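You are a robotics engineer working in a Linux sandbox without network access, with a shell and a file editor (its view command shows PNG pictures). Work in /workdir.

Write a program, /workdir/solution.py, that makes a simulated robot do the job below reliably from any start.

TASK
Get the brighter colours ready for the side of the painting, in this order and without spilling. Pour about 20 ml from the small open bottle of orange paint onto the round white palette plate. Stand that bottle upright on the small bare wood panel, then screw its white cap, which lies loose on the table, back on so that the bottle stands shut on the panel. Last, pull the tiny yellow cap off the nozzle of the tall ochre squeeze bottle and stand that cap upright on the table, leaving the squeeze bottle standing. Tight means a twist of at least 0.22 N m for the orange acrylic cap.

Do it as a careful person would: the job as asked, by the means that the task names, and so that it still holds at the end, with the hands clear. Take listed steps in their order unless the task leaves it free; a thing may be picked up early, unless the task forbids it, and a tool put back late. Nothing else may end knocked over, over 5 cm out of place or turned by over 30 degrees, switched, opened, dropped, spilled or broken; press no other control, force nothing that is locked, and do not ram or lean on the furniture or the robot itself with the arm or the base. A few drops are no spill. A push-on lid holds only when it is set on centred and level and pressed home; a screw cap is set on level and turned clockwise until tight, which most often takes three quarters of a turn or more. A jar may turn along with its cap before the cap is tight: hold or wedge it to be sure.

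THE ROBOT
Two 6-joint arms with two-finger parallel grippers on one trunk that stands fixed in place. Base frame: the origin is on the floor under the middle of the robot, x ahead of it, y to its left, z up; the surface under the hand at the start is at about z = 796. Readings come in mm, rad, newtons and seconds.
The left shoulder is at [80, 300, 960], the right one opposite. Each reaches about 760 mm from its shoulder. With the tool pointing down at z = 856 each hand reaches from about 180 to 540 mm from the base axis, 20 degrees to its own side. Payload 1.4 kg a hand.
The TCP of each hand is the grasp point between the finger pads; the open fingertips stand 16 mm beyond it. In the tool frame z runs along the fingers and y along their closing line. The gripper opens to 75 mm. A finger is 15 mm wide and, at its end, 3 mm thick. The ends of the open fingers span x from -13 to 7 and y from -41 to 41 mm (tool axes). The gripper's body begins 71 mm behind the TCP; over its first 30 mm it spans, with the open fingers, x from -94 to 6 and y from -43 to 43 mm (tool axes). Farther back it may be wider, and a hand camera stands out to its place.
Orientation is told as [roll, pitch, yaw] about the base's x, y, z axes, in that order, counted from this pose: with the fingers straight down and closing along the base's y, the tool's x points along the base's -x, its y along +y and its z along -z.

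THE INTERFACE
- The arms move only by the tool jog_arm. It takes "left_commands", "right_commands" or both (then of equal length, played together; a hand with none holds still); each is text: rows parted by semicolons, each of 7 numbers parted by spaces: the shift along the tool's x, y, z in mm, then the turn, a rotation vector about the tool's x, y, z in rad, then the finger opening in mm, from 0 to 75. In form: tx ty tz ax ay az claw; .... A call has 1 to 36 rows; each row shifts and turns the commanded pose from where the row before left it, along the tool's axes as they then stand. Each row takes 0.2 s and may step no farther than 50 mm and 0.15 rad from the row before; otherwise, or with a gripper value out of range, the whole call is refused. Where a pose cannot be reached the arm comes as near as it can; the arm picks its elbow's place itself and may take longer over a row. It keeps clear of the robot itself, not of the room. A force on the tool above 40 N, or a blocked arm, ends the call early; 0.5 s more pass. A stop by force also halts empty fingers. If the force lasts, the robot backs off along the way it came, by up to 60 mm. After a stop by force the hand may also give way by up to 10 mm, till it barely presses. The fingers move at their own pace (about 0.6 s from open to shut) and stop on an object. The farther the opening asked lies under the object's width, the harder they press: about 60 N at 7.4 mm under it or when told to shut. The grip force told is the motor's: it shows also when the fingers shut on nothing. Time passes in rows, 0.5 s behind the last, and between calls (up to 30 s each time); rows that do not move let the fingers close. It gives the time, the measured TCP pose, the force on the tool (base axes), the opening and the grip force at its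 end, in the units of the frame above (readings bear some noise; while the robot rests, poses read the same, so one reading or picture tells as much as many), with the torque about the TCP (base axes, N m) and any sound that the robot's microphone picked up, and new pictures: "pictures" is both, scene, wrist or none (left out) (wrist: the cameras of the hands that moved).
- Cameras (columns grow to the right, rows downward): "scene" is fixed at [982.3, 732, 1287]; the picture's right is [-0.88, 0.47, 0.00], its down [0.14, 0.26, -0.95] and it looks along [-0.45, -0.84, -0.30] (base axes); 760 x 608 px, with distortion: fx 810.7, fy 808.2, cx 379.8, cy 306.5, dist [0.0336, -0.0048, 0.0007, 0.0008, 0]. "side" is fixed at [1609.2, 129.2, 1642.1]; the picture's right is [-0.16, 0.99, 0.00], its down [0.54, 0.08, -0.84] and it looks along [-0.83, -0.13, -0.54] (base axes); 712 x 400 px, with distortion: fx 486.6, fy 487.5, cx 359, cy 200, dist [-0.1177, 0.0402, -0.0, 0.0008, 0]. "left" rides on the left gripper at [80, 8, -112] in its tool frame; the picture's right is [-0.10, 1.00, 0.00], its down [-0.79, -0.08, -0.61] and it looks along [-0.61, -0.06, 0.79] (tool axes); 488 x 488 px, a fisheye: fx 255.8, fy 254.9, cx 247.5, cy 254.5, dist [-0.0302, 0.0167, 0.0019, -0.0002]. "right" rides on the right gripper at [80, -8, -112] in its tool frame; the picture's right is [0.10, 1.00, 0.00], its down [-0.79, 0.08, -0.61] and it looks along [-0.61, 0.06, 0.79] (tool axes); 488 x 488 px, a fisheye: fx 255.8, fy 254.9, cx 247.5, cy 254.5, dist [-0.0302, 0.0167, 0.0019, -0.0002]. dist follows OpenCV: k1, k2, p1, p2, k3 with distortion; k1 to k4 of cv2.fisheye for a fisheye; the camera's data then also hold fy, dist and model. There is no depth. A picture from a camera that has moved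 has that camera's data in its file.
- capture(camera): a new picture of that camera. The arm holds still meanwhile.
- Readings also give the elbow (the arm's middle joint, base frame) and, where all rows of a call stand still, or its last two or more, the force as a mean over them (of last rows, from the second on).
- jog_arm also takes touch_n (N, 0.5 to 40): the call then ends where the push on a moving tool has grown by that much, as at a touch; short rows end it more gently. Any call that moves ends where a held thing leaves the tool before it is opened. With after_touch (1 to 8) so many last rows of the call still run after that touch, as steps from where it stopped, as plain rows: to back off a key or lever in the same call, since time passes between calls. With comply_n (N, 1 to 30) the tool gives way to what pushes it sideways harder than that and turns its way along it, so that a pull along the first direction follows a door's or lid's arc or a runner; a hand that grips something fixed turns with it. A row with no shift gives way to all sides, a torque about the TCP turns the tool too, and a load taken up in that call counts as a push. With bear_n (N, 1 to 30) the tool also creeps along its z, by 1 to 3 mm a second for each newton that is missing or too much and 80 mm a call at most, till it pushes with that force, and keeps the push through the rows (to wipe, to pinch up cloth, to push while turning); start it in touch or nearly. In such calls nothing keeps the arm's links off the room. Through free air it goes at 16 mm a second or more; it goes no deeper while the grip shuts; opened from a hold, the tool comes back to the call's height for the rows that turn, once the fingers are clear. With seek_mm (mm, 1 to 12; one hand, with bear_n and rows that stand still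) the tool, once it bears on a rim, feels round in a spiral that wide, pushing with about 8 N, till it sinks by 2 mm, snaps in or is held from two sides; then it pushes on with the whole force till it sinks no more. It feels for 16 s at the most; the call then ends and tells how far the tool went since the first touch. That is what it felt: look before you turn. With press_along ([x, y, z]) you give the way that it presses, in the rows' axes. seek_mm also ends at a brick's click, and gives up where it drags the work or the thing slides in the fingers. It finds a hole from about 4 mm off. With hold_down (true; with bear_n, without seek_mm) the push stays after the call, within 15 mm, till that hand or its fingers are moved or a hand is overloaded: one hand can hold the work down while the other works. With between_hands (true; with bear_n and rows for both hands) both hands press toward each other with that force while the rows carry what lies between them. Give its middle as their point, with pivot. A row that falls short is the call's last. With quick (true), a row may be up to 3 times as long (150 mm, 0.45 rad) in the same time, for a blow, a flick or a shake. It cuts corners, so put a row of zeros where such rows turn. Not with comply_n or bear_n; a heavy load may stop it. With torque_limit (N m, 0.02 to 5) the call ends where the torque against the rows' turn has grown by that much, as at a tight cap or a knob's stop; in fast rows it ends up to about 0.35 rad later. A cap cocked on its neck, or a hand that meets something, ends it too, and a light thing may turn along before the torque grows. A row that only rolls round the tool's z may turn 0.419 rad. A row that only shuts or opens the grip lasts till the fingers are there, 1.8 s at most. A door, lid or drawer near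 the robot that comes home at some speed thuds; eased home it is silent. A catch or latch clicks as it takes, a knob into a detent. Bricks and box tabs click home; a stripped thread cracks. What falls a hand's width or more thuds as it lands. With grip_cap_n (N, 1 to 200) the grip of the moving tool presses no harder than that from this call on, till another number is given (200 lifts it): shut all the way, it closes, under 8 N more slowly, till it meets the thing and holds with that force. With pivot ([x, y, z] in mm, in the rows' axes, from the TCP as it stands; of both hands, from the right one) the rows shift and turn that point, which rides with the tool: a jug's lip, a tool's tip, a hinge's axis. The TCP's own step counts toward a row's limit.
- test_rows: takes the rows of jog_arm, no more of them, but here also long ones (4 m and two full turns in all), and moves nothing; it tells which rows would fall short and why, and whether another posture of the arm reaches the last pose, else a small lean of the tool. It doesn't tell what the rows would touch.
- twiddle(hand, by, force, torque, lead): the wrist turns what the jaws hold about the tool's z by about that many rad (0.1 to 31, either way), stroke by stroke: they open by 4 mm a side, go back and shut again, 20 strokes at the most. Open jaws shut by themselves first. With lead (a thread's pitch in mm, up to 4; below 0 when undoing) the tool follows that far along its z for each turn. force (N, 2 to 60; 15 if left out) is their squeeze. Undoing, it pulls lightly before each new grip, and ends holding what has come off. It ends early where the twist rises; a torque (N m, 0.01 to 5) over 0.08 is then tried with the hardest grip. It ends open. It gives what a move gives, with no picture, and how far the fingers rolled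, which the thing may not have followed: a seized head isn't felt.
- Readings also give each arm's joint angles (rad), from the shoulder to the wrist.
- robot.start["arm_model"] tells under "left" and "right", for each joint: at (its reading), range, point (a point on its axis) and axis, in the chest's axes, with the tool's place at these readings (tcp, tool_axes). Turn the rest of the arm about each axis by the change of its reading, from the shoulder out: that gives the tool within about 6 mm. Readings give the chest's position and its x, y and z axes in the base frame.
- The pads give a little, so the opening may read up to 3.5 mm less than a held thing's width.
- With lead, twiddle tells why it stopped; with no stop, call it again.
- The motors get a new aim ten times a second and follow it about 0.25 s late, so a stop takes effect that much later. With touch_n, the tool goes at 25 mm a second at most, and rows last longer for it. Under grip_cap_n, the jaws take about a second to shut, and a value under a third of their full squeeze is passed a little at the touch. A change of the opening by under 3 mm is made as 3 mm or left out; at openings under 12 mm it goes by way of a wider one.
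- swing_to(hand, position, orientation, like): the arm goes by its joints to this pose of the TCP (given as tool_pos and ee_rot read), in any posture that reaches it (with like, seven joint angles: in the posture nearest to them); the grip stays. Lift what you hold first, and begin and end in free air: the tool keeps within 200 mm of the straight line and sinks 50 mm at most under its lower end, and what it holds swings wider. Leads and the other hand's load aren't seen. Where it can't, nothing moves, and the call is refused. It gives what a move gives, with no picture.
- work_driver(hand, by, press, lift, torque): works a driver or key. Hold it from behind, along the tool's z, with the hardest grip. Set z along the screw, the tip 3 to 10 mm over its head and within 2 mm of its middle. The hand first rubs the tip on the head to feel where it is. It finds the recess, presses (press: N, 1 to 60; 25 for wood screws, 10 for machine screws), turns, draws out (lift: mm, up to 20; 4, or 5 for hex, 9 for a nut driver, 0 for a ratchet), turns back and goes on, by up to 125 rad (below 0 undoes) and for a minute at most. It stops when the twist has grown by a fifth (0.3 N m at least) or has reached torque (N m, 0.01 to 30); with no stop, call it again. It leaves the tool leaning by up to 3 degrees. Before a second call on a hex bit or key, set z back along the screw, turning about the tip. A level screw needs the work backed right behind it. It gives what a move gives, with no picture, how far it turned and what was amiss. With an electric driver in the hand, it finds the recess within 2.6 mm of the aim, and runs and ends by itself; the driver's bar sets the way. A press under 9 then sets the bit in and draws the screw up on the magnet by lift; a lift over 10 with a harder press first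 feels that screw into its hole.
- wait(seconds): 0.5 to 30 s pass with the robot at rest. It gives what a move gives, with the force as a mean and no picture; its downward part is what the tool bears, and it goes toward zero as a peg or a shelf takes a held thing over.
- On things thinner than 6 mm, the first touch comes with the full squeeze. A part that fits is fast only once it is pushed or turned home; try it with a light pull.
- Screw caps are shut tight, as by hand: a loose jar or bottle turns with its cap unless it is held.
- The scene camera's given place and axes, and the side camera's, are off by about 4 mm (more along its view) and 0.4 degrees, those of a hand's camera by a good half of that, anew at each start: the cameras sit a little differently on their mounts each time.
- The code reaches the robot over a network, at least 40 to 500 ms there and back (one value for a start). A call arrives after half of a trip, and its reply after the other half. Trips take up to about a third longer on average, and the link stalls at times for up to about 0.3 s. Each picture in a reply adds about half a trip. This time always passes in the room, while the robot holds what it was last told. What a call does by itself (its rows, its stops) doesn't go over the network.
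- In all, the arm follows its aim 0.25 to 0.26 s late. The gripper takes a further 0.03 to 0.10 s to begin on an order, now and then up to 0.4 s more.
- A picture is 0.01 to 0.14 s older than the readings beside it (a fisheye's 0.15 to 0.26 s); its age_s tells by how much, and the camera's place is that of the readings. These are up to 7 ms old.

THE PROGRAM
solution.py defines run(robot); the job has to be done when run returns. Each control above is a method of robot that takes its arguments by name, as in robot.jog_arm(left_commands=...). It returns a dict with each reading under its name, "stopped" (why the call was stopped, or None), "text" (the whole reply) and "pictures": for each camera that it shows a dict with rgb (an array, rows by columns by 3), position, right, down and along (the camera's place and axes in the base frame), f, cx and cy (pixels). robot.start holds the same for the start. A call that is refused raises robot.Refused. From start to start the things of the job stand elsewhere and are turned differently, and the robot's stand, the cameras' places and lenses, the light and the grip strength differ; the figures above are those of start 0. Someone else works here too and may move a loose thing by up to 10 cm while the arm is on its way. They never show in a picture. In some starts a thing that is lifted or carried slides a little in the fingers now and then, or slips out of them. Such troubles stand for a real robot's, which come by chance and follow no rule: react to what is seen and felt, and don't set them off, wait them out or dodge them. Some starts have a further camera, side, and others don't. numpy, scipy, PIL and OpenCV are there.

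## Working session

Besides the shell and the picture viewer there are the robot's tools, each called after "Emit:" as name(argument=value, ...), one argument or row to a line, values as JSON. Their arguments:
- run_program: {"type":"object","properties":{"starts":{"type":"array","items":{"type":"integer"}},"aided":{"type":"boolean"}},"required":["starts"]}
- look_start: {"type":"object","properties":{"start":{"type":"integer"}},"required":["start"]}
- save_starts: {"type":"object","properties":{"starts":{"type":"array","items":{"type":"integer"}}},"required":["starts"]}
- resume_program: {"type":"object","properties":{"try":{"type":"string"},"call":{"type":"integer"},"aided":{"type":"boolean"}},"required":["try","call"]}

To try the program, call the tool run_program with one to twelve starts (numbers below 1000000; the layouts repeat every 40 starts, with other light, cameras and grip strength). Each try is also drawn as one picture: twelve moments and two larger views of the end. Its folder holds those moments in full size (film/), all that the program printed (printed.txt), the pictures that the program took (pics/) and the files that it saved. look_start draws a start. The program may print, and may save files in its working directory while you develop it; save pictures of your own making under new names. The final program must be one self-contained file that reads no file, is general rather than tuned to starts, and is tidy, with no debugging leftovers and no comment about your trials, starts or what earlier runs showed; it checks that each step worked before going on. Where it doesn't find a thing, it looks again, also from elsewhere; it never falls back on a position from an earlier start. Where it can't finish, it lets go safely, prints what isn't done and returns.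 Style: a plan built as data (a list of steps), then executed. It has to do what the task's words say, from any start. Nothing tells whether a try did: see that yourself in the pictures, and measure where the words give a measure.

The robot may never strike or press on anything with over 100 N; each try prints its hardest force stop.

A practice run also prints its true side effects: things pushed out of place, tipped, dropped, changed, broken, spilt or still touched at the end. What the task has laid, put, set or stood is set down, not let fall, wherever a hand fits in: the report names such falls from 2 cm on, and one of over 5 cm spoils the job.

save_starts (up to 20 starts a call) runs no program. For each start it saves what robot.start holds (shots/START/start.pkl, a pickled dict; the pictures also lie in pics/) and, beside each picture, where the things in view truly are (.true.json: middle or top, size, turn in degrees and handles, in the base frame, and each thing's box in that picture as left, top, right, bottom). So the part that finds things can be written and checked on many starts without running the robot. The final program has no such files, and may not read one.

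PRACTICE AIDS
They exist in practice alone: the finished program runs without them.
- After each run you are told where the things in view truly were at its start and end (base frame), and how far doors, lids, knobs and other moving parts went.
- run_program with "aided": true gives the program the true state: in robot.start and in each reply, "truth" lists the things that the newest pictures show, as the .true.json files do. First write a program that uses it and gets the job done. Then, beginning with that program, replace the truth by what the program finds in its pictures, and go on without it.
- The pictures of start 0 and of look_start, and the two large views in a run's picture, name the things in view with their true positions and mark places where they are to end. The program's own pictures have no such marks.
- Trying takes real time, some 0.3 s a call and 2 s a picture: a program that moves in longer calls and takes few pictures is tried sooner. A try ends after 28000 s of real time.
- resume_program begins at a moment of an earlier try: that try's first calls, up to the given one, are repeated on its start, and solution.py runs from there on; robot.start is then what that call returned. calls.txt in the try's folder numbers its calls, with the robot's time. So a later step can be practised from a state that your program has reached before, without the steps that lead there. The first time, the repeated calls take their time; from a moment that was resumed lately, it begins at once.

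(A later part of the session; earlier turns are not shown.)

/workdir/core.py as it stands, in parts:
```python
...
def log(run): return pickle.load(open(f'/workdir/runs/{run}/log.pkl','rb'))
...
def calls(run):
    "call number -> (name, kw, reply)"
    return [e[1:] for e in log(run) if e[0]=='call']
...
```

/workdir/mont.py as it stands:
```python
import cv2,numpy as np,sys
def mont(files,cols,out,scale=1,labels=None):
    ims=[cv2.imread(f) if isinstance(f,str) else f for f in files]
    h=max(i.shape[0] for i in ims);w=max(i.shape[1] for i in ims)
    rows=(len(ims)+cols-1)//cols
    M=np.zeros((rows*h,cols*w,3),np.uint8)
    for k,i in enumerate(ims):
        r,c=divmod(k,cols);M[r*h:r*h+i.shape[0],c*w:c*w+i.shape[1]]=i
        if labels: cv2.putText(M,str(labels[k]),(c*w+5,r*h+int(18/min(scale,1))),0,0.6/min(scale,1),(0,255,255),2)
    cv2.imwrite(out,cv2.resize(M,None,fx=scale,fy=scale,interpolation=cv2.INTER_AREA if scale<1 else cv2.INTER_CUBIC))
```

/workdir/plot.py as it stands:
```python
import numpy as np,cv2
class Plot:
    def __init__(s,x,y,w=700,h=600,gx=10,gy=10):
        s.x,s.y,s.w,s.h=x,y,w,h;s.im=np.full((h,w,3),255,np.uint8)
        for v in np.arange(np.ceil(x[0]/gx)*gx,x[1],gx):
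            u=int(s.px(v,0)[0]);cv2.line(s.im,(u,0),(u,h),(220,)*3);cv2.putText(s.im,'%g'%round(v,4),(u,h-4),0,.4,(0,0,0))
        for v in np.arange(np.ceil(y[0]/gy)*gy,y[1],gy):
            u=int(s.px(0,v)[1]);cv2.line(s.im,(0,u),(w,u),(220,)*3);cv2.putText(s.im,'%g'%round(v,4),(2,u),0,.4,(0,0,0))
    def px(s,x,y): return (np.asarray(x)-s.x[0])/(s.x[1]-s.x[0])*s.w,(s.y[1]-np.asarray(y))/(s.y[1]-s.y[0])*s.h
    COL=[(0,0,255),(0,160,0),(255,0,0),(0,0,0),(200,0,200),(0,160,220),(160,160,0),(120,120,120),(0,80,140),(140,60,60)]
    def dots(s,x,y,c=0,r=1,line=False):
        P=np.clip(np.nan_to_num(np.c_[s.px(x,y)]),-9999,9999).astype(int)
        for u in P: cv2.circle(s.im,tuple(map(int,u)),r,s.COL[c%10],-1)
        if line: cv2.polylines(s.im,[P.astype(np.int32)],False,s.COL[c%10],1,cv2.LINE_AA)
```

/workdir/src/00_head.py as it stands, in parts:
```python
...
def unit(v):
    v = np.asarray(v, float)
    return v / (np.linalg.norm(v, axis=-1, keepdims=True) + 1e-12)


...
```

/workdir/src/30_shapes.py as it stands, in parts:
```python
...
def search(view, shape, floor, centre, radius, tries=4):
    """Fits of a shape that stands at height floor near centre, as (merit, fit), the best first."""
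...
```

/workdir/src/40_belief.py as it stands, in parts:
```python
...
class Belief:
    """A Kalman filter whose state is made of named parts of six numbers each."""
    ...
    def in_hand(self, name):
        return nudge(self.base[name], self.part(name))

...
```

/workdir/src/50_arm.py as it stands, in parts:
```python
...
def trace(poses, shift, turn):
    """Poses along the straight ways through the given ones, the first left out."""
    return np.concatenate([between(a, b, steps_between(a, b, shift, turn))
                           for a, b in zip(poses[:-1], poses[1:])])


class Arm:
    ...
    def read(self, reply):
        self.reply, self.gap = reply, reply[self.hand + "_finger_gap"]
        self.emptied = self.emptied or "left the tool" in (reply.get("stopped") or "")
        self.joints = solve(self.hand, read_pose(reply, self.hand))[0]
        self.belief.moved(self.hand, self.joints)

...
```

View /workdir/v/a.png

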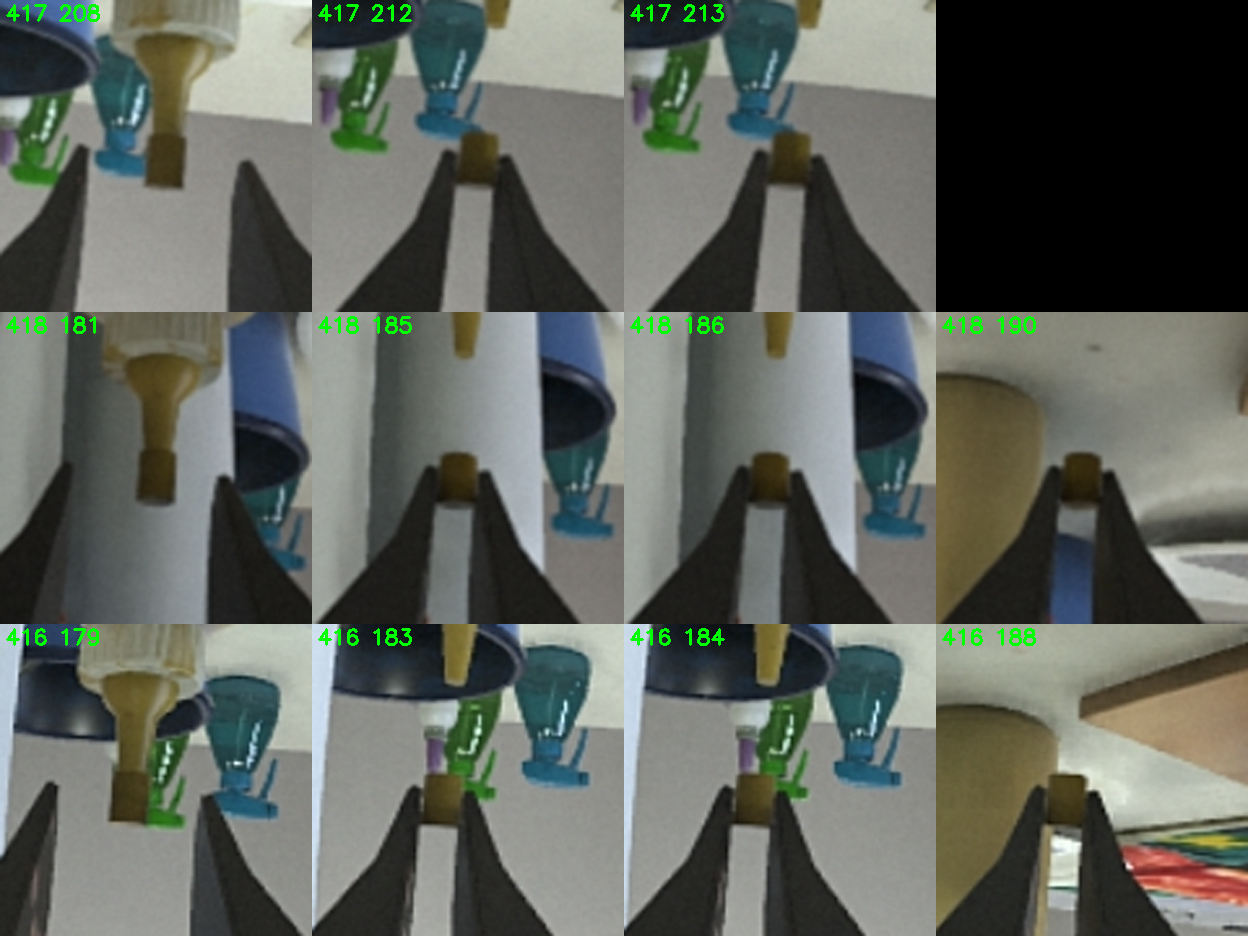

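```bash
cd /workdir && for r in runs/0[12][0-9]_start* runs/03*_start*; do if [ -f $r/trace.txt ]; then awk -v r=$r '/^== /{s=$0} /left the tool/ && /^ #/{print r, s, "|", $1, $5,$6,$7,$8,$9; }' $r/trace.txt | cut -c1-150; fi; done; cat > t78.py <<'E'
from core import *
import sys,re
for run in sys.argv[1:]:
    C=calls(run)
    tr=open(f'runs/{run}/trace.txt').read()
    n0=int(re.search(r'== stand the yellow cap on the table call (\d+)',tr).group(1))
    print(run,[(round(C[n][2]['right_finger_gap'],1),round(C[n][2]['right_grip_force'],1)) for n in range(n0-5,n0+6) if 'right_finger_gap' in C[n][2]])
E
python3 t78.py 032_start417 032_start418 032_start416 032_start453 031_start388 031_start401 031_start413
```

```text
runs/018_start11 == take the orange bottle call 10 | #20 tcp [353.3 72.5 942.4] cmd-q
runs/020_start101 == take the orange bottle call 10 | #19 tcp [460.6 -16.9 961.7] cmd-q
runs/020_start116 == screw the white cap tight call 183 | #196 tcp [ 572.7 -154.5 955.
runs/020_start117 == take the orange bottle call 10 | #21 tcp [413.5 -0.5 953.8] cmd-q
runs/022_start118 == take the orange bottle call 10 | #19 tcp [412.1 -4.5 955.6] cmd-q
runs/024_start223 == take the orange bottle call 10 | #22 tcp [407.1 -31.5 938.9] cmd-q
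runs/024_start229 == take the orange bottle call 10 | #19 tcp [530.3 -68.1 962.9] cmd-q
runs/024_start229 == take the orange bottle call 21 | #30 tcp [535.6 -69.9 970.4] cmd-q
runs/025_start243 == take the orange bottle call 11 | #20 tcp [475.5 -65. 948.4] cmd-q
runs/030_start388 == take the orange bottle call 11 | #20 tcp [461.5 -16.6 970.3] cmd-q
runs/031_start407 == take the orange bottle call 11 | #22 tcp [480.3 -15.1 973.5] cmd-q
runs/032_start408 == take the orange bottle call 11 | #22 tcp [478.8 -20. 941.8] cmd-q
runs/032_start416 == take the orange bottle call 11 | #20 tcp [422. -24.6 967.6] cmd-q
runs/032_start417 == take the orange bottle call 11 | #20 tcp [534.5 -16.1 963. ]
runs/032_start417 == stand the yellow cap on the table call 213 | #215 tcp [ 540.9 -292.2 948.9]
032_start417 [(9.0, 10.8), (9.0, 10.0), (9.0, 10.0), (0.0, 0.1), (32.1, 0.1), (32.1, 0.0), (32.1, 0.0)]
032_start418 [(8.6, 18.5), (8.6, 17.8), (8.6, 18.5), (8.6, 18.1), (8.6, 18.2), (8.6, 18.1)]
032_start416 [(8.7, 15.5), (8.6, 15.4), (8.6, 14.9), (8.6, 15.2), (8.6, 15.4), (8.6, 14.9)]
032_start453 [(11.5, 0.3), (8.6, 11.4), (8.6, 11.4), (8.6, 11.1), (8.6, 10.1), (8.6, 11.4), (9.0, 11.2)]
031_start388 [(9.0, 9.8), (9.0, 9.3), (9.0, 9.7), (9.0, 9.6), (9.0, 9.7), (9.0, 9.6)]
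031_start401 [(8.8, 9.7), (8.8, 10.0), (8.8, 9.8), (9.0, 10.0), (9.0, 10.1), (9.0, 10.3)]
031_start413 [(9.0, 7.8), (8.5, 36.7), (8.5, 36.2), (8.5, 36.7), (8.5, 37.0), (8.5, 36.3)]
```

```bash
cd /workdir && cat resume.py; cat core.py | head -80; cat src/00_head.py
```

```text
"resume.py RUN title-prefix [extra files]: build a solution that resumes from a logged step"
import sys,pickle,base64,zlib,subprocess
run,title=sys.argv[1:3]
L=pickle.load(open(f'/workdir/runs/{run}/log.pkl','rb'))
e=[e for e in L if e[0]=='state' and e[1].startswith(title)][0]
subprocess.run(['./build.sh',*sys.argv[3:]],cwd='/workdir')
open('/workdir/solution.py','a').write(f'''
import base64 as _b64, zlib as _zl
_STATE=_pk.loads(_zl.decompress(_b64.b64decode({base64.b64encode(zlib.compress(e[3]))!r})))
_BASE[0]={e[2]}
def _init3(s,r):
    r.start.setdefault('pictures',{{}});_init2(s,r);st,arms,sure=_STATE
    for a,v in st.items():
        if a=='belief': vars(s.belief).update(v)
        else: setattr(s,a,v)
    for h,d in arms.items(): vars(s.arms[h]).update(d)
    s.sight.sure=set(sure)
Job.__init__=_init3
_k=[i for i,p in enumerate(PLAN) if p[0].startswith({title!r})]
PLAN=PLAN[_k[0]:] if _k else PLAN[-1:]
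''')
print('resume',run,'call',e[2])
import glob,pickle,json,time,sys
for _f in sorted(glob.glob('/workdir/src/*.py')): exec(compile(open(_f).read(),_f,'exec'))
from mont import mont
from plot import Plot
np.set_printoptions(suppress=True,precision=2,linewidth=170)
def bgr(a): return np.ascontiguousarray(a[...,::-1])
def T0(s):
    T={}
    for f in glob.glob(f'/workdir/shots/{s}/pics/*.true.json'):
        for t in json.load(open(f))['things']: T[t['name']]=t
    return T
def shot(s): return pickle.load(open(f'/workdir/shots/{s}/start.pkl','rb'))
def draw(im,view,shape,place,col=(0,255,0),k=1,o=(0,0)):
    for u in view.pixel(shape.outline(place,view.eye)[0]): cv2.circle(im,tuple(np.round(((u-o)*k+(k-1)/2)*16).astype(int).tolist()),12,col,-1,cv2.LINE_AA,4)
def crop(view,c,half,k,fits=()):
    u=np.round(view.pixel(c)).astype(int)-half;im=cv2.warpAffine(bgr(view.rgb),np.array([[k,0,-u[0]*k+(k-1)/2],[0,k,-u[1]*k+(k-1)/2]],float),(int(2*half*k),)*2,flags=cv2.INTER_CUBIC)
    for i,(sh,pl) in enumerate(fits): draw(im,view,sh,pl,[(0,255,0),(255,0,255),(255,255,0)][i%3],k,u)
    return im
NAMES={'bottle':'orange acrylic bottle','squeeze':'yellow paint squeeze bottle','cap':'orange acrylic cap','panel':'bare wood panel','plate':'palette plate','roll':'paper towel roll'}
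def ideal(s):
    "a Job whose belief holds the truth"
    class R: start=shot(s)
    j=Job(R);t=T0(s)
    for n,k in THINGS.items():
        if n=='tip':continue
        c=np.array(t[NAMES[n]]['centre']) if n!='pail' else np.array(t['palette plate']['centre'])+([50,-196,40] if s!=24 else [-196,-50,40])
        j.belief.put(n,pose([c[0],c[1],k.floor+k.shape.height/2],rot(UP*np.radians(t[NAMES[n]]['yaw'] if n=='panel' else 0))),spread(3 if n not in('roll','pail') else 10,1));j.sight.sure.add(n)
    return j
def setarm(j,h,T,gap=None):
    a=j.arms[h];a.joints=solve(h,T)[0];j.belief.moved(h,a.joints)
    if gap:a.gap=gap
def log(run): return pickle.load(open(f'/workdir/runs/{run}/log.pkl','rb'))
def pic(p): return {**p,'rgb':cv2.imdecode(p['rgb'],1)}
def calls(run):
    "call number -> (name, kw, reply)"
    return [e[1:] for e in log(run) if e[0]=='call']
def img(C,n,cam): return bgr(pic(C[n][2]['pictures'][cam])['rgb'])
class Stop(BaseException):pass
class Replay:
    "returns the logged replies in order"
    class Refused(Exception):pass
    def __init__(s,run,n,last):
        s.C=calls(run);s.first=s.n=n;s.last=last;s.base=([e[2] for e in log(run) if e[0]=='state'] or [0])[0]
        s.start=s.reply(0)
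    def reply(s,i):
        r=dict(s.C[i][2]);r['pictures']={k:pic(p) for k,p in r.get('pictures',{}).items()};return r
    def __getattr__(s,k):
        def f(**kw):
            s.n+=1
            if s.n>s.last or s.n-s.base>=len(s.C) or s.C[s.n-s.base][0]!=k: raise Stop((s.n,k))
            return s.reply(s.n-s.base)
        return f
def restore(run,title,last=9999):
    e=[e for e in log(run) if e[0]=='state' and e[1].startswith(title)][0]
    r=Replay(run,e[2],last);j=Job(r);st,arms,sure=pickle.loads(e[3])
    for a,v in st.items():
        if a=='belief': vars(j.belief).update(v)
        else: setattr(j,a,v)
    for h,d in arms.items(): vars(j.arms[h]).update(d)
    j.sight.sure=set(sure);return j
def play(j,step,**k):
    try: step(j,**k)
    except (Stop,Failed) as e: print('stop',repr(e))
def lean(a): return np.degrees(np.arccos(np.clip(a[2,2],-1,1)))
"""Pour orange paint on the palette, shut its bottle on the panel, uncap the squeeze bottle.

The arms' readings are some degrees off the truth, so a Kalman filter learns the joint
offsets and the cameras' mounts from the room's straight lines and from the outlines of
the things, and tracks those things. PLAN, at the end of the file, lists the steps.

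Lengths are in mm and poses are 4 x 4 matrices in the base frame, unless told otherwise.
"""
from collections import namedtuple
from copy import copy
from itertools import islice

import cv2
import numpy as np
from scipy.sparse.csgraph import dijkstra
from scipy.spatial.transform import Rotation

HANDS = ("left", "right")
UP = np.array([0.0, 0.0, 1.0])
TABLE_Z, PAINTING_Z, PANEL_Z = 800.0, 805.0, 809.0
OPEN = 75.0


class Failed(Exception):
    """A step did not have its effect."""


# ---------------------------------------------------------------- geometry

def unit(v):
    v = np.asarray(v, float)
    return v / (np.linalg.norm(v, axis=-1, keepdims=True) + 1e-12)


def ramp(x, a, b):
    """0 at a, 1 at b, and constant beyond them."""
    return np.clip((x - a) / (b - a), 0, 1)


def band(x, a, b, c, d):
    return np.minimum(ramp(x, a, b), ramp(x, d, c))


def rot(vector):
    vector = np.array(vector, float)
    return Rotation.from_rotvec(vector.reshape(-1, 3)).as_matrix().reshape(vector.shape + (3,))


def rotvec(matrix):
    return Rotation.from_matrix(matrix).as_rotvec()


def pose(position=(0, 0, 0), axes=np.eye(3)):
    position, axes = np.asarray(position, float), np.asarray(axes, float)
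    result = np.zeros(np.broadcast_shapes(position.shape[:-1], axes.shape[:-2]) + (4, 4))
    result[..., :3, :3], result[..., :3, 3], result[..., 3, 3] = axes, position, 1
    return result


def inverse(a):
    return np.linalg.inv(a)


def carry(a, points):
    """Points given in frame a, in the frame that a is given in."""
    return np.asarray(points, float) @ a[:3, :3].T + a[:3, 3]


def nudge(a, change):
    """Shift a pose by change[:3] and turn it in place by change[3:]."""
    return pose(a[:3, 3] + change[:3], rot(change[3:]) @ a[:3, :3])


def difference(a, b):
    """The change that nudges b to a."""
    return np.r_[a[:3, 3] - b[:3, 3], rotvec(a[:3, :3] @ b[:3, :3].T)]


def shifted(a, by):
    return pose(a[:3, 3] + by, a[:3, :3])


def between(a, b, count):
    """Evenly spaced poses from a (left out) to b."""
    change, share = difference(b, a), np.arange(1, count + 1)[:, None] / count
    return pose(a[:3, 3] + share * change[:3], rot(share * change[3:]) @ a[:3, :3])


def level(heading):
    """The level unit vector at a heading in degrees."""
    return np.array([np.cos(np.radians(heading)), np.sin(np.radians(heading)), 0])


def aim(heading, dip):
    """Axes of a tool that points along a heading, dip degrees below level, jaws level."""
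    along = level(heading) * np.cos(np.radians(dip)) - UP * np.sin(np.radians(dip))
    across = level(heading + 90)
    return np.column_stack([np.cross(across, along), across, along])


def heading_of(tool):
    return np.degrees(np.arctan2(tool[1, 2], tool[0, 2]))


def spread(shift, turn):
    """Standard deviations of a pose from mm and degrees."""
    return np.r_[np.broadcast_to(shift, 3), np.radians(np.broadcast_to(turn, 3))]
```

```bash
cd /workdir && cat src/40_belief.py
```

```text
# ---------------------------------------------------------------- what is known

# floor: the height that the shape stands at; proof: the evidence needed to count it as found;
# bulk: upright cylinders (radius, top above the table) that the arms keep clear of;
# sigma: how far off it may be when newly found.
Kind = namedtuple("Kind", "shape floor proof bulk sigma", defaults=[spread([20, 20, 2], [0.2, 0.2, 5])])
THINGS = {
    "bottle": Kind(BOTTLE, PAINTING_Z, 0.6, [(24, 110), (15, 142)], spread([20, 20, 3.5], [0.2, 0.2, 5])),
    "squeeze": Kind(SQUEEZE, TABLE_Z, 0.6, [(32, 155), (15, 180), (6, 211)]),
    "plate": Kind(PLATE, TABLE_Z + 26, 0.6, [(122, 33)], spread([20, 20, 2], [2, 2, 5])),
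    "panel": Kind(PANEL, TABLE_Z, 0.65, []),
    "pail": Kind(PAIL, TABLE_Z, 0.7, [(92, 210)]),
    "roll": Kind(ROLL, TABLE_Z, 0.7, [(50, 280)]),
    "cap": Kind(CAP, TABLE_Z, 0.8, [(15, 16)]),
    "tip": Kind(TIP, TABLE_Z, 0.8, [(5, 11)]),
}
WORKPIECES, OBSTACLES = ("bottle", "squeeze", "plate", "panel", "cap"), ("pail", "roll")
WORK_MIDDLE, WORK_RADIUS = (600, -200), 480
GROUND = np.mgrid[340:1080:4, -680:280:4].reshape(2, -1).T      # where obstacles may stand
NEAR_RADIUS = 170       # how far round its last place a thing is sought first
JOINT_OFFSETS = np.radians([0.45, 0.9, 0.5, 1.3, 1.3, 2.9])
FLANGE_OFFSET, WOBBLE = spread(4.5, 1), spread(2, 0.5)
# The left camera looks across the table, where the loose things' edges mislead about the heading.
ROOM_ERRORS = {"right": spread(1, 0.35), "left": spread(1, [0.5, 0.5, 3])}


class Belief:
    """A Kalman filter whose state is made of named parts of six numbers each."""

    def __init__(self):
        self.slots, self.state, self.cov = {}, np.zeros(0), np.zeros((0, 0))
        self.base, self.holder, self.joints, self.watchers = {}, {}, {}, {}
        for hand in HANDS:
            self.restart(hand + " joints", JOINT_OFFSETS)
            self.restart(hand + " flange", FLANGE_OFFSET)
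            self.restart(hand + " wobble", WOBBLE)
            self.restart(hand + " camera", spread(2.5, 0.3))
        for camera in ("scene", "side"):
            self.restart(camera + " camera", spread([4, 4, 8], 0.4))

    def restart(self, name, sigma):
        if name not in self.slots:
            self.slots[name] = slice(len(self.state), len(self.state) + 6)
            self.state, self.cov = np.pad(self.state, (0, 6)), np.pad(self.cov, (0, 6))
        slot = self.slots[name]
        self.state[slot] = self.cov[slot] = self.cov[:, slot] = 0
        self.loosen(name, sigma)

    def loosen(self, name, sigma):
        self.cov[self.slots[name], self.slots[name]] += np.diag(np.square(sigma))

    def part(self, name):
        return self.state[self.slots[name]]

    def doubt(self, name):
        """The standard deviation of a thing's position along its least certain direction."""
        slot = self.slots[name]
        return np.sqrt(np.linalg.eigvalsh(self.cov[slot, slot][:3, :3]).max())

    def moved(self, hand, joints):
        """Take in new joint readings: what was learnt of the wobble fades with the way gone."""
        kept = np.exp(-np.linalg.norm(joints - self.joints.get(hand, joints)) / 0.8)
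        slot = self.slots[hand + " wobble"]
        self.state[slot] *= kept
        self.cov[slot] *= kept
        self.cov[:, slot] *= kept
        self.loosen(hand + " wobble", WOBBLE * np.sqrt(1 - kept ** 2))
        self.joints[hand] = joints

    def slant(self, hand):
        """How the hand sits on its arm: a lasting offset, and a wobble that changes with posture."""
        return nudge(pose(), self.part(hand + " flange") + self.part(hand + " wobble"))

    def tool(self, hand):
        """The true pose of a hand's TCP."""
        return forward(hand, self.joints[hand] + self.part(hand + " joints")) @ self.slant(hand)

    def readings_for(self, hand, tools):
        """The joint readings at which the TCP truly has these poses, and their margins."""
        joints, margin = solve(hand, tools @ inverse(self.slant(hand)))
        joints = joints - self.part(hand + " joints")
        return joints, np.minimum(margin + 0.05, np.minimum(joints - JOINT_LOW, JOINT_HIGH - joints).min(-1))

    def camera(self, view):
        mounted = view.told @ nudge(pose(), self.part(view.name + " camera"))
        if view.name not in HANDS:
            return mounted
        return self.tool(view.name) @ inverse(forward(view.name, self.joints[view.name])) @ mounted

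    def put(self, name, place, sigma, holder=None):
        """Start a thing anew at a pose, standing free or riding with a hand."""
        self.base[name] = inverse(self.tool(holder)) @ place if holder else place
        self.holder[name], self.watchers[name] = holder, set()
        self.restart(name, sigma)

    def in_hand(self, name):
        return nudge(self.base[name], self.part(name))

    def place(self, name):
        if name == "room":
            return pose()
        if name in HANDS:
            return self.tool(name)
        holder = self.holder[name]
        return self.tool(holder) @ self.in_hand(name) if holder else self.in_hand(name)

    def at(self, name):
        return self.place(name)[:3, 3]

    def slopes(self, function, names):
        """A function of the state, and its derivatives by the parts with these names."""
        value = function()
        jacobian = np.zeros((len(value), len(self.state)))
        for part, slot in self.slots.items():
            if part.split()[0] in names:
                for k in range(slot.start, slot.stop):
                    self.state[k] += 1e-4
                    jacobian[:, k] = (function() - value) / 1e-4
                    self.state[k] -= 1e-4
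        return value, jacobian

    def seen(self, view, name):
        """The pose that a thing should seem to have, given the pose that the view assumes."""
        return view.pose @ inverse(self.camera(view)) @ self.place(name)

    def expect(self, view, name):
        """That pose, and the standard deviations of its six numbers."""
        guess = self.seen(view, name)
        _, jacobian = self.slopes(lambda: difference(self.seen(view, name), guess),
                                  (view.name, name, self.holder.get(name)))
        return guess, np.sqrt(np.diag(jacobian @ self.cov @ jacobian.T))

    def fuse(self, view, name, fit, floor, gate=25.0):
        """Take in a fit unless it contradicts what is known; floor adds to its covariance."""
        miss, jacobian = self.slopes(lambda: difference(self.seen(view, name), fit.pose),
                                     (view.name, name, self.holder.get(name)))
        weight = inverse(jacobian @ self.cov @ jacobian.T + inverse(fit.information) + floor)
        if miss @ weight @ miss > gate:
            return False
        if view.name not in HANDS:
            if view.name in self.watchers[name]:      # a fixed camera only repeats its errors
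                return True
            self.watchers[name].add(view.name)
        gain = self.cov @ jacobian.T @ weight
        self.state -= gain @ miss
        self.cov -= gain @ jacobian @ self.cov
        self.cov = (self.cov + self.cov.T) / 2
        view.pose = self.camera(view)
        return True


def fit_floor(view, fit, shape):
    """The covariance that an outline fit has on top of its own."""
    sight = fit.pose[:3, 3] - view.eye
    pixel = np.linalg.norm(sight) / view.focal[0]
    floor = np.diag(spread(0.2 + 0.3 * pixel, 1.5) ** 2)
    floor[:3, :3] += np.outer(sight, sight) * (0.004 + 0.35 * pixel / shape.radius) ** 2
    return floor


Sighting = namedtuple("Sighting", "view weight fit cov")


def agreeing(sightings, first):
    """The weightiest sighting of each view that may be of the same thing as the first."""
    chosen = {id(first.view): first}
    for other in sorted(sightings, key=lambda sighting: -sighting.weight):
        gap = other.fit.pose[:3, 3] - first.fit.pose[:3, 3]
        if gap @ np.linalg.solve(other.cov + first.cov, gap) < 9:
            chosen.setdefault(id(other.view), other)
    return list(chosen.values())


def mean_place(sightings, kind):
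    """The pose of a standing thing that suits its sightings best."""
    weights = [inverse(one.cov) * one.weight for one in sightings]
    middle = np.linalg.solve(sum(weights), sum(w @ one.fit.pose[:3, 3] for w, one in zip(weights, sightings)))
    axes = max(sightings, key=lambda one: one.weight).fit.pose[:3, :3]
    return pose([*middle[:2], kind.floor + kind.shape.height / 2], rot(UP * np.arctan2(axes[1, 0], axes[0, 0])))


class Sight:
    """Turns pictures into knowledge."""

    def __init__(self, belief):
        self.belief, self.sure = belief, set()
        self.sightings = {name: [] for name in THINGS}
        self.votes = {name: np.zeros(len(GROUND)) for name in OBSTACLES}

    def forget(self, name):
        self.sure.discard(name)
        self.sightings[name].clear()

    def plain_view(self, name, picture, opening=None):
        """A view with the best known pose, and without the camera's own hand."""
        view = View(name, picture)
        view.pose = self.belief.camera(view)
        if name in HANDS:
            for points in Fingers(opening).hulls(self.belief.tool(name)):
                view.hide(points)
        return view

    def open_view(self, name, picture, opening=None):
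        """A view whose pose, for a hand's camera, is first refined by the fingers and the room."""
        belief, view = self.belief, self.plain_view(name, picture, opening)
        if name not in HANDS:
            return view
        if opening > OPEN - 1:
            guess, sigma = belief.expect(view, name)
            fit = fit_outline(view, Fingers(opening), guess, spread(4, 0.3), 2 + 1.5 * sigma[:3].max())
            if fit and fit.share > 0.8:
                belief.fuse(view, name, fit, np.diag(spread(0.6, 1) ** 2))
        span = min(2 + 3 * np.degrees(belief.expect(view, "room")[1][3:].max()), 11)
        fit = fit_room(view, span)
        if fit and fit.count >= 7.5 * span:     # the wider the search, the more lines must agree
            belief.fuse(view, "room", fit, np.diag(ROOM_ERRORS[name] ** 2), 16)
        return view

    def shaded(self, view, name, rim=2):
        """The view without the parts where other known things stand in front of a thing."""
        belief, view = self.belief, copy(view)
        view.clear, view.pose = view.clear.copy(), belief.camera(view)
        for other in self.sure & {"bottle", "squeeze"} - {name}:
            nearer = (np.linalg.norm(belief.at(other)[:2] - view.eye[:2]) + 15
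                      < np.linalg.norm(belief.at(name)[:2] - view.eye[:2]))
            if nearer or name in ("panel", "plate"):
                view.hide(THINGS[other].shape.hull(belief.place(other)), rim)
        return view

    def track(self, view, name, start=None):
        """Fit a thing where it is thought to be, or from a start nearby; tell whether it is there."""
        shape, view = THINGS[name].shape, self.shaded(view, name)
        guess, sigma = self.belief.expect(view, name)
        pixel = np.linalg.norm(guess[:3, 3] - view.eye) / view.focal[0]
        reach = np.clip(1.5 + sigma[:3].max() / pixel, 2, 8)
        if start is not None:
            guess, reach = pose(start, guess[:3, :3]), 3
        fit = fit_outline(view, shape, guess, 3 * sigma + spread(2, 1), reach)
        return bool(fit and fit.share >= 0.65 and self.belief.fuse(view, name, fit, fit_floor(view, fit, shape)))

    def gather(self, view, name):
        """Search a view for a thing; give the sightings, of all views so far, that agree best."""
        kind, sightings = THINGS[name], self.sightings[name]
        view.pose = self.belief.camera(view)
        sightings[:] = [one for one in sightings if np.linalg.norm(one.view.eye - view.eye) > 30]
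        region = (self.belief.at(name), NEAR_RADIUS) if name in self.sure else (WORK_MIDDLE, WORK_RADIUS)
        for merit, fit in search(view, kind.shape, kind.floor, *region):
            sight = fit.pose[:3, 3] - view.eye
            if merit > 0.9 and abs(fit.pose[2, 3] - kind.floor - kind.shape.height / 2) < 30:
                cov = np.outer(sight, sight) * 0.04 ** 2 + np.eye(3) * (4 + 0.01 * np.linalg.norm(sight)) ** 2
                sightings.append(Sighting(view, merit - 0.9, fit, cov))
        groups = [agreeing(sightings, sighting) for sighting in sightings]
        return max(groups, key=lambda group: sum(one.weight for one in group), default=[])

    def take_bearings(self, view):
        """Put the obstacles where most views' bearings cross: outlines hardly tell how far off they are."""
        view.pose = self.belief.camera(view)
        for name, votes in self.votes.items():
            kind, own = THINGS[name], 0
            middle = kind.floor + kind.shape.height / 2
            for merit, fit in search(view, kind.shape, kind.floor, WORK_MIDDLE, WORK_RADIUS):
                if abs(fit.pose[2, 3] - middle) < 30 and fit.pose[0, 3] > GROUND[0, 0]:    # else it is an arm
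                    sight, off = (fit.pose[:3, 3] - view.eye)[:2], GROUND - fit.pose[:2, 3]
                    along, width = unit(sight), 12 + 4000 / np.linalg.norm(sight)
                    misses = (off @ along / 110) ** 2 + (off @ [-along[1], along[0]] / width) ** 2
                    own = np.maximum(own, max(merit - 0.8, 0) * np.exp(-misses / 2))
            votes += own
            if votes.max() > 0.1:
                self.belief.put(name, pose([*GROUND[votes.argmax()], middle]), spread(20 / max(votes.max(), 1), 1))
            if votes.max() > kind.proof:
                self.sure.add(name)

    def notice(self, view, name):
        """Find a standing thing where it was, else elsewhere; tell whether the view shows it."""
        kind, known = THINGS[name], name in self.sure
        found = known and self.track(view, name)
        if not found:
            group = self.gather(view, name)
            own = [one.fit.pose[:3, 3] for one in group if one.view is view]
            if known and own and self.track(view, name, own[0]):
                found = True
            else:
                found = bool(own) and sum(one.weight for one in group) >= kind.proof
                if found or group and not known:
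                    self.belief.put(name, mean_place(group, kind), kind.sigma)
                if found:
                    self.sure.add(name)
                    self.track(view, name, own[0])
        if found:
            self.sightings[name].clear()
        return found
```

```bash
cd /workdir && cat > t79.py <<'E'
from core import *
import sys,re
for d in sorted(glob.glob('runs/02[458]_start*')+glob.glob('runs/03[0-9]_start*')):
    run=d[5:]
    try:
        L=log(run)
        e=[e for e in L if e[0]=='state' and e[1].startswith('stand the yellow')][0]
    except Exception as x: continue
    st,arms,sure=pickle.loads(e[3]);b=Belief();vars(b).update(st['belief'])
    if not b.holder.get('tip'): continue
    P=b.in_hand('tip');up=P[:3,2];dip=np.degrees(np.arcsin(-up[2]));fw=unit(np.cross([0,1,0],up));fw*=np.sign(fw[2])
    d0=np.array([3,0,11.3])-P[:3,3]
    C=[x[1:] for x in L if x[0]=='call']
    g=[c[2]['right_grip_force'] for c in C[:e[2]+1] if 'right_grip_force' in c[2]][-1]
    print(run,'dip %.0f rise %.1f pinchpt ahead %.1f grip %.0f'%(dip,d0@up+5.4,d0@fw,g))
E
python3 t79.py | awk '{printf "%s d%s r%s a%s g%s | ", substr($1,10),$3,$5,$8,$10} NR%4==0{print ""}'; grep -n "class Fingers" -A32 src/30_shapes.py; grep -n "^TIP\|^SQUEEZE" -A3 src/30_shapes.py
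```

```text
202 d47 r3.0 a1.0 g11 | 218 d45 r6.6 a0.9 g30 | 220 d46 r5.3 a-0.7 g11 | 223 d46 r6.6 a0.7 g34 | 
226 d45 r7.2 a-0.6 g10 | 229 d39 r2.9 a0.3 g18 | 231 d46 r5.9 a0.9 g10 | 234 d39 r6.5 a-0.3 g10 | 
235 d46 r7.9 a0.3 g19 | 239 d39 r2.8 a0.7 g17 | 241 d32 r8.1 a-0.2 g10 | 242 d45 r7.6 a-0.1 g11 | 
243 d46 r9.5 a-0.6 g10 | 246 d46 r6.8 a1.4 g16 | 247 d46 r8.5 a1.1 g19 | 252 d39 r10.1 a-0.4 g13 | 
255 d46 r7.9 a0.2 g12 | 268 d47 r6.7 a-0.8 g16 | 276 d39 r9.0 a-1.9 g17 | 304 d25 r6.7 a-1.5 g18 | 
320 d46 r7.9 a0.7 g15 | 321 d32 r7.9 a0.4 g18 | 325 d39 r5.7 a1.3 g33 | 327 d46 r8.8 a0.5 g38 | 
329 d32 r8.8 a-0.4 g18 | 330 d39 r8.3 a0.8 g34 | 332 d40 r7.0 a0.1 g18 | 333 d47 r7.7 a-1.4 g15 | 
337 d39 r7.4 a0.1 g12 | 338 d44 r6.3 a-3.6 g13 | 339 d33 r6.5 a1.2 g15 | 344 d25 r6.7 a-1.1 g18 | 
364 d47 r6.7 a0.1 g18 | 368 d32 r6.5 a-0.4 g14 | 374 d39 r7.7 a-0.3 g19 | 376 d40 r7.5 a-2.1 g32 | 
380 d45 r9.0 a0.9 g10 | 382 d46 r8.2 a-0.1 g36 | 383 d46 r5.8 a-0.6 g10 | 384 d25 r7.5 a-0.1 g40 | 
385 d46 r9.3 a-0.6 g18 | 387 d46 r8.0 a0.9 g16 | 381 d46 r7.6 a1.8 g12 | 388 d46 r6.5 a0.2 g10 | 
401 d32 r6.3 a-0.1 g10 | 402 d46 r10.0 a0.2 g18 | 406 d38 r5.9 a-0.8 g13 | 407 d45 r7.4 a-1.0 g34 | 
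410 d39 r7.5 a0.3 g14 | 411 d32 r6.8 a1.3 g11 | 413 d46 r7.9 a0.5 g36 | 415 d39 r7.1 a-0.3 g18 | 
421 d46 r8.3 a-1.3 g16 | 428 d47 r6.1 a1.4 g15 | 400 d46 r7.5 a-0.4 g38 | 403 d46 r6.7 a-0.7 g36 | 
404 d46 r8.0 a0.1 g33 | 405 d32 r6.3 a0.2 g14 | 408 d32 r8.7 a0.8 g27 | 409 d33 r7.4 a-1.1 g11 | 
412 d39 r8.4 a-0.3 g19 | 414 d25 r7.9 a-0.0 g14 | 416 d39 r7.2 a1.4 g15 | 417 d39 r8.0 a1.5 g10 | 
418 d47 r7.9 a-0.3 g18 | 453 d46 r8.5 a-1.3 g11 | 149:class Fingers(Shape):
150-    """The ends of the two fingers as their own hand's camera sees them; the origin is the TCP."""
151-    own, colour = True, "black"
152-    EDGE = np.array([(-28.8, 0, -19), (-5.8, 0, 15.1), (5.2, 0, 16.2),
153-                     (5.6, 3.4, 15.6), (6.2, 6.8, -11.6), (6.7, 19, -41.6)], float)
154-
155-    def __init__(self, opening):
156-        self.opening = opening
157-
158-    def outline(self, place, eye):
159-        points, outward = [], []
160-        for side in (1, -1):
161-            corners = carry(place, (self.EDGE + [0, self.opening / 2, 0]) * [1, side, 1])
162-            along, tangents = polyline(corners, 2)
163-            points.append(along)
164-            outward.append(side * unit(np.cross(tangents, along - eye)))
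165-        points = np.vstack(points)
166-        return points, np.vstack(outward), np.zeros(len(points), bool)
167-
168-    def hulls(self, place):
169-        """Convex point sets that cover the fingers and the gripper's body."""
170-        tip = np.vstack([self.EDGE[:5], (6, 0, -12)])
171-        root = np.vstack([self.EDGE[[0, 4]], (-25, 0, -12), (6, 0, -12), (6, 0, -60),
172-                          (6, 27, -58), (6, 27, -68), (-60, 0, -62)])
173-        sets = [(part + [0, self.opening / 2, 0]) * [1, side, 1]
174-                for part in (tip, root) for side in (1, -1)]
175-        sets.append([(7, y, z) for y in (-50, -25, 0, 25, 50) for z in (-65, -96)])
176-        sets.append([(-20, y, z) for y in (-30, 30) for z in (-90, -130, -180)])
177-        return [carry(place, points) for points in sets]
178-
179-
180-BOTTLE = Turned("orange", [(0, 21), (4, 23.8), (92, 23.8), (96.5, 22.3), (114.5, 13.3), (114.5, 14.7),
181-                           (116.7, 14.7), (116.7, 11.8), (133, 11.8)],
183:SQUEEZE_PROFILE = [(0, 29.6), (3.2, 31.5), (144, 31.5), (154.5, 26.3), (158.6, 23.2), (165.5, 13),
184-                   (165.5, 14.5), (179.2, 14.5), (179.2, 9), (183.9, 8), (188, 4.9), (199.5, 3.3)]
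185:SQUEEZE = Turned("ochre", SQUEEZE_PROFILE + [(199.5, 4.3), (210.3, 4.4)], 6, plain=[(158, 178)])
186-CAP = Lid("white", [(0, 15), (16, 15)], 2.5)
187:TIP = Turned("ochre", [(0, 4.3), (10.8, 4.4)], 1)
188-PLATE = Turned("white", [(0, 122.5), (3, 122.5)], 12)
189-ROLL = Turned("white", [(0, 40), (279, 40)], 9)
190-PAIL = Turned("blue", [(0, 72), (112, 88)], 9, plain=[(105, 112)])
```

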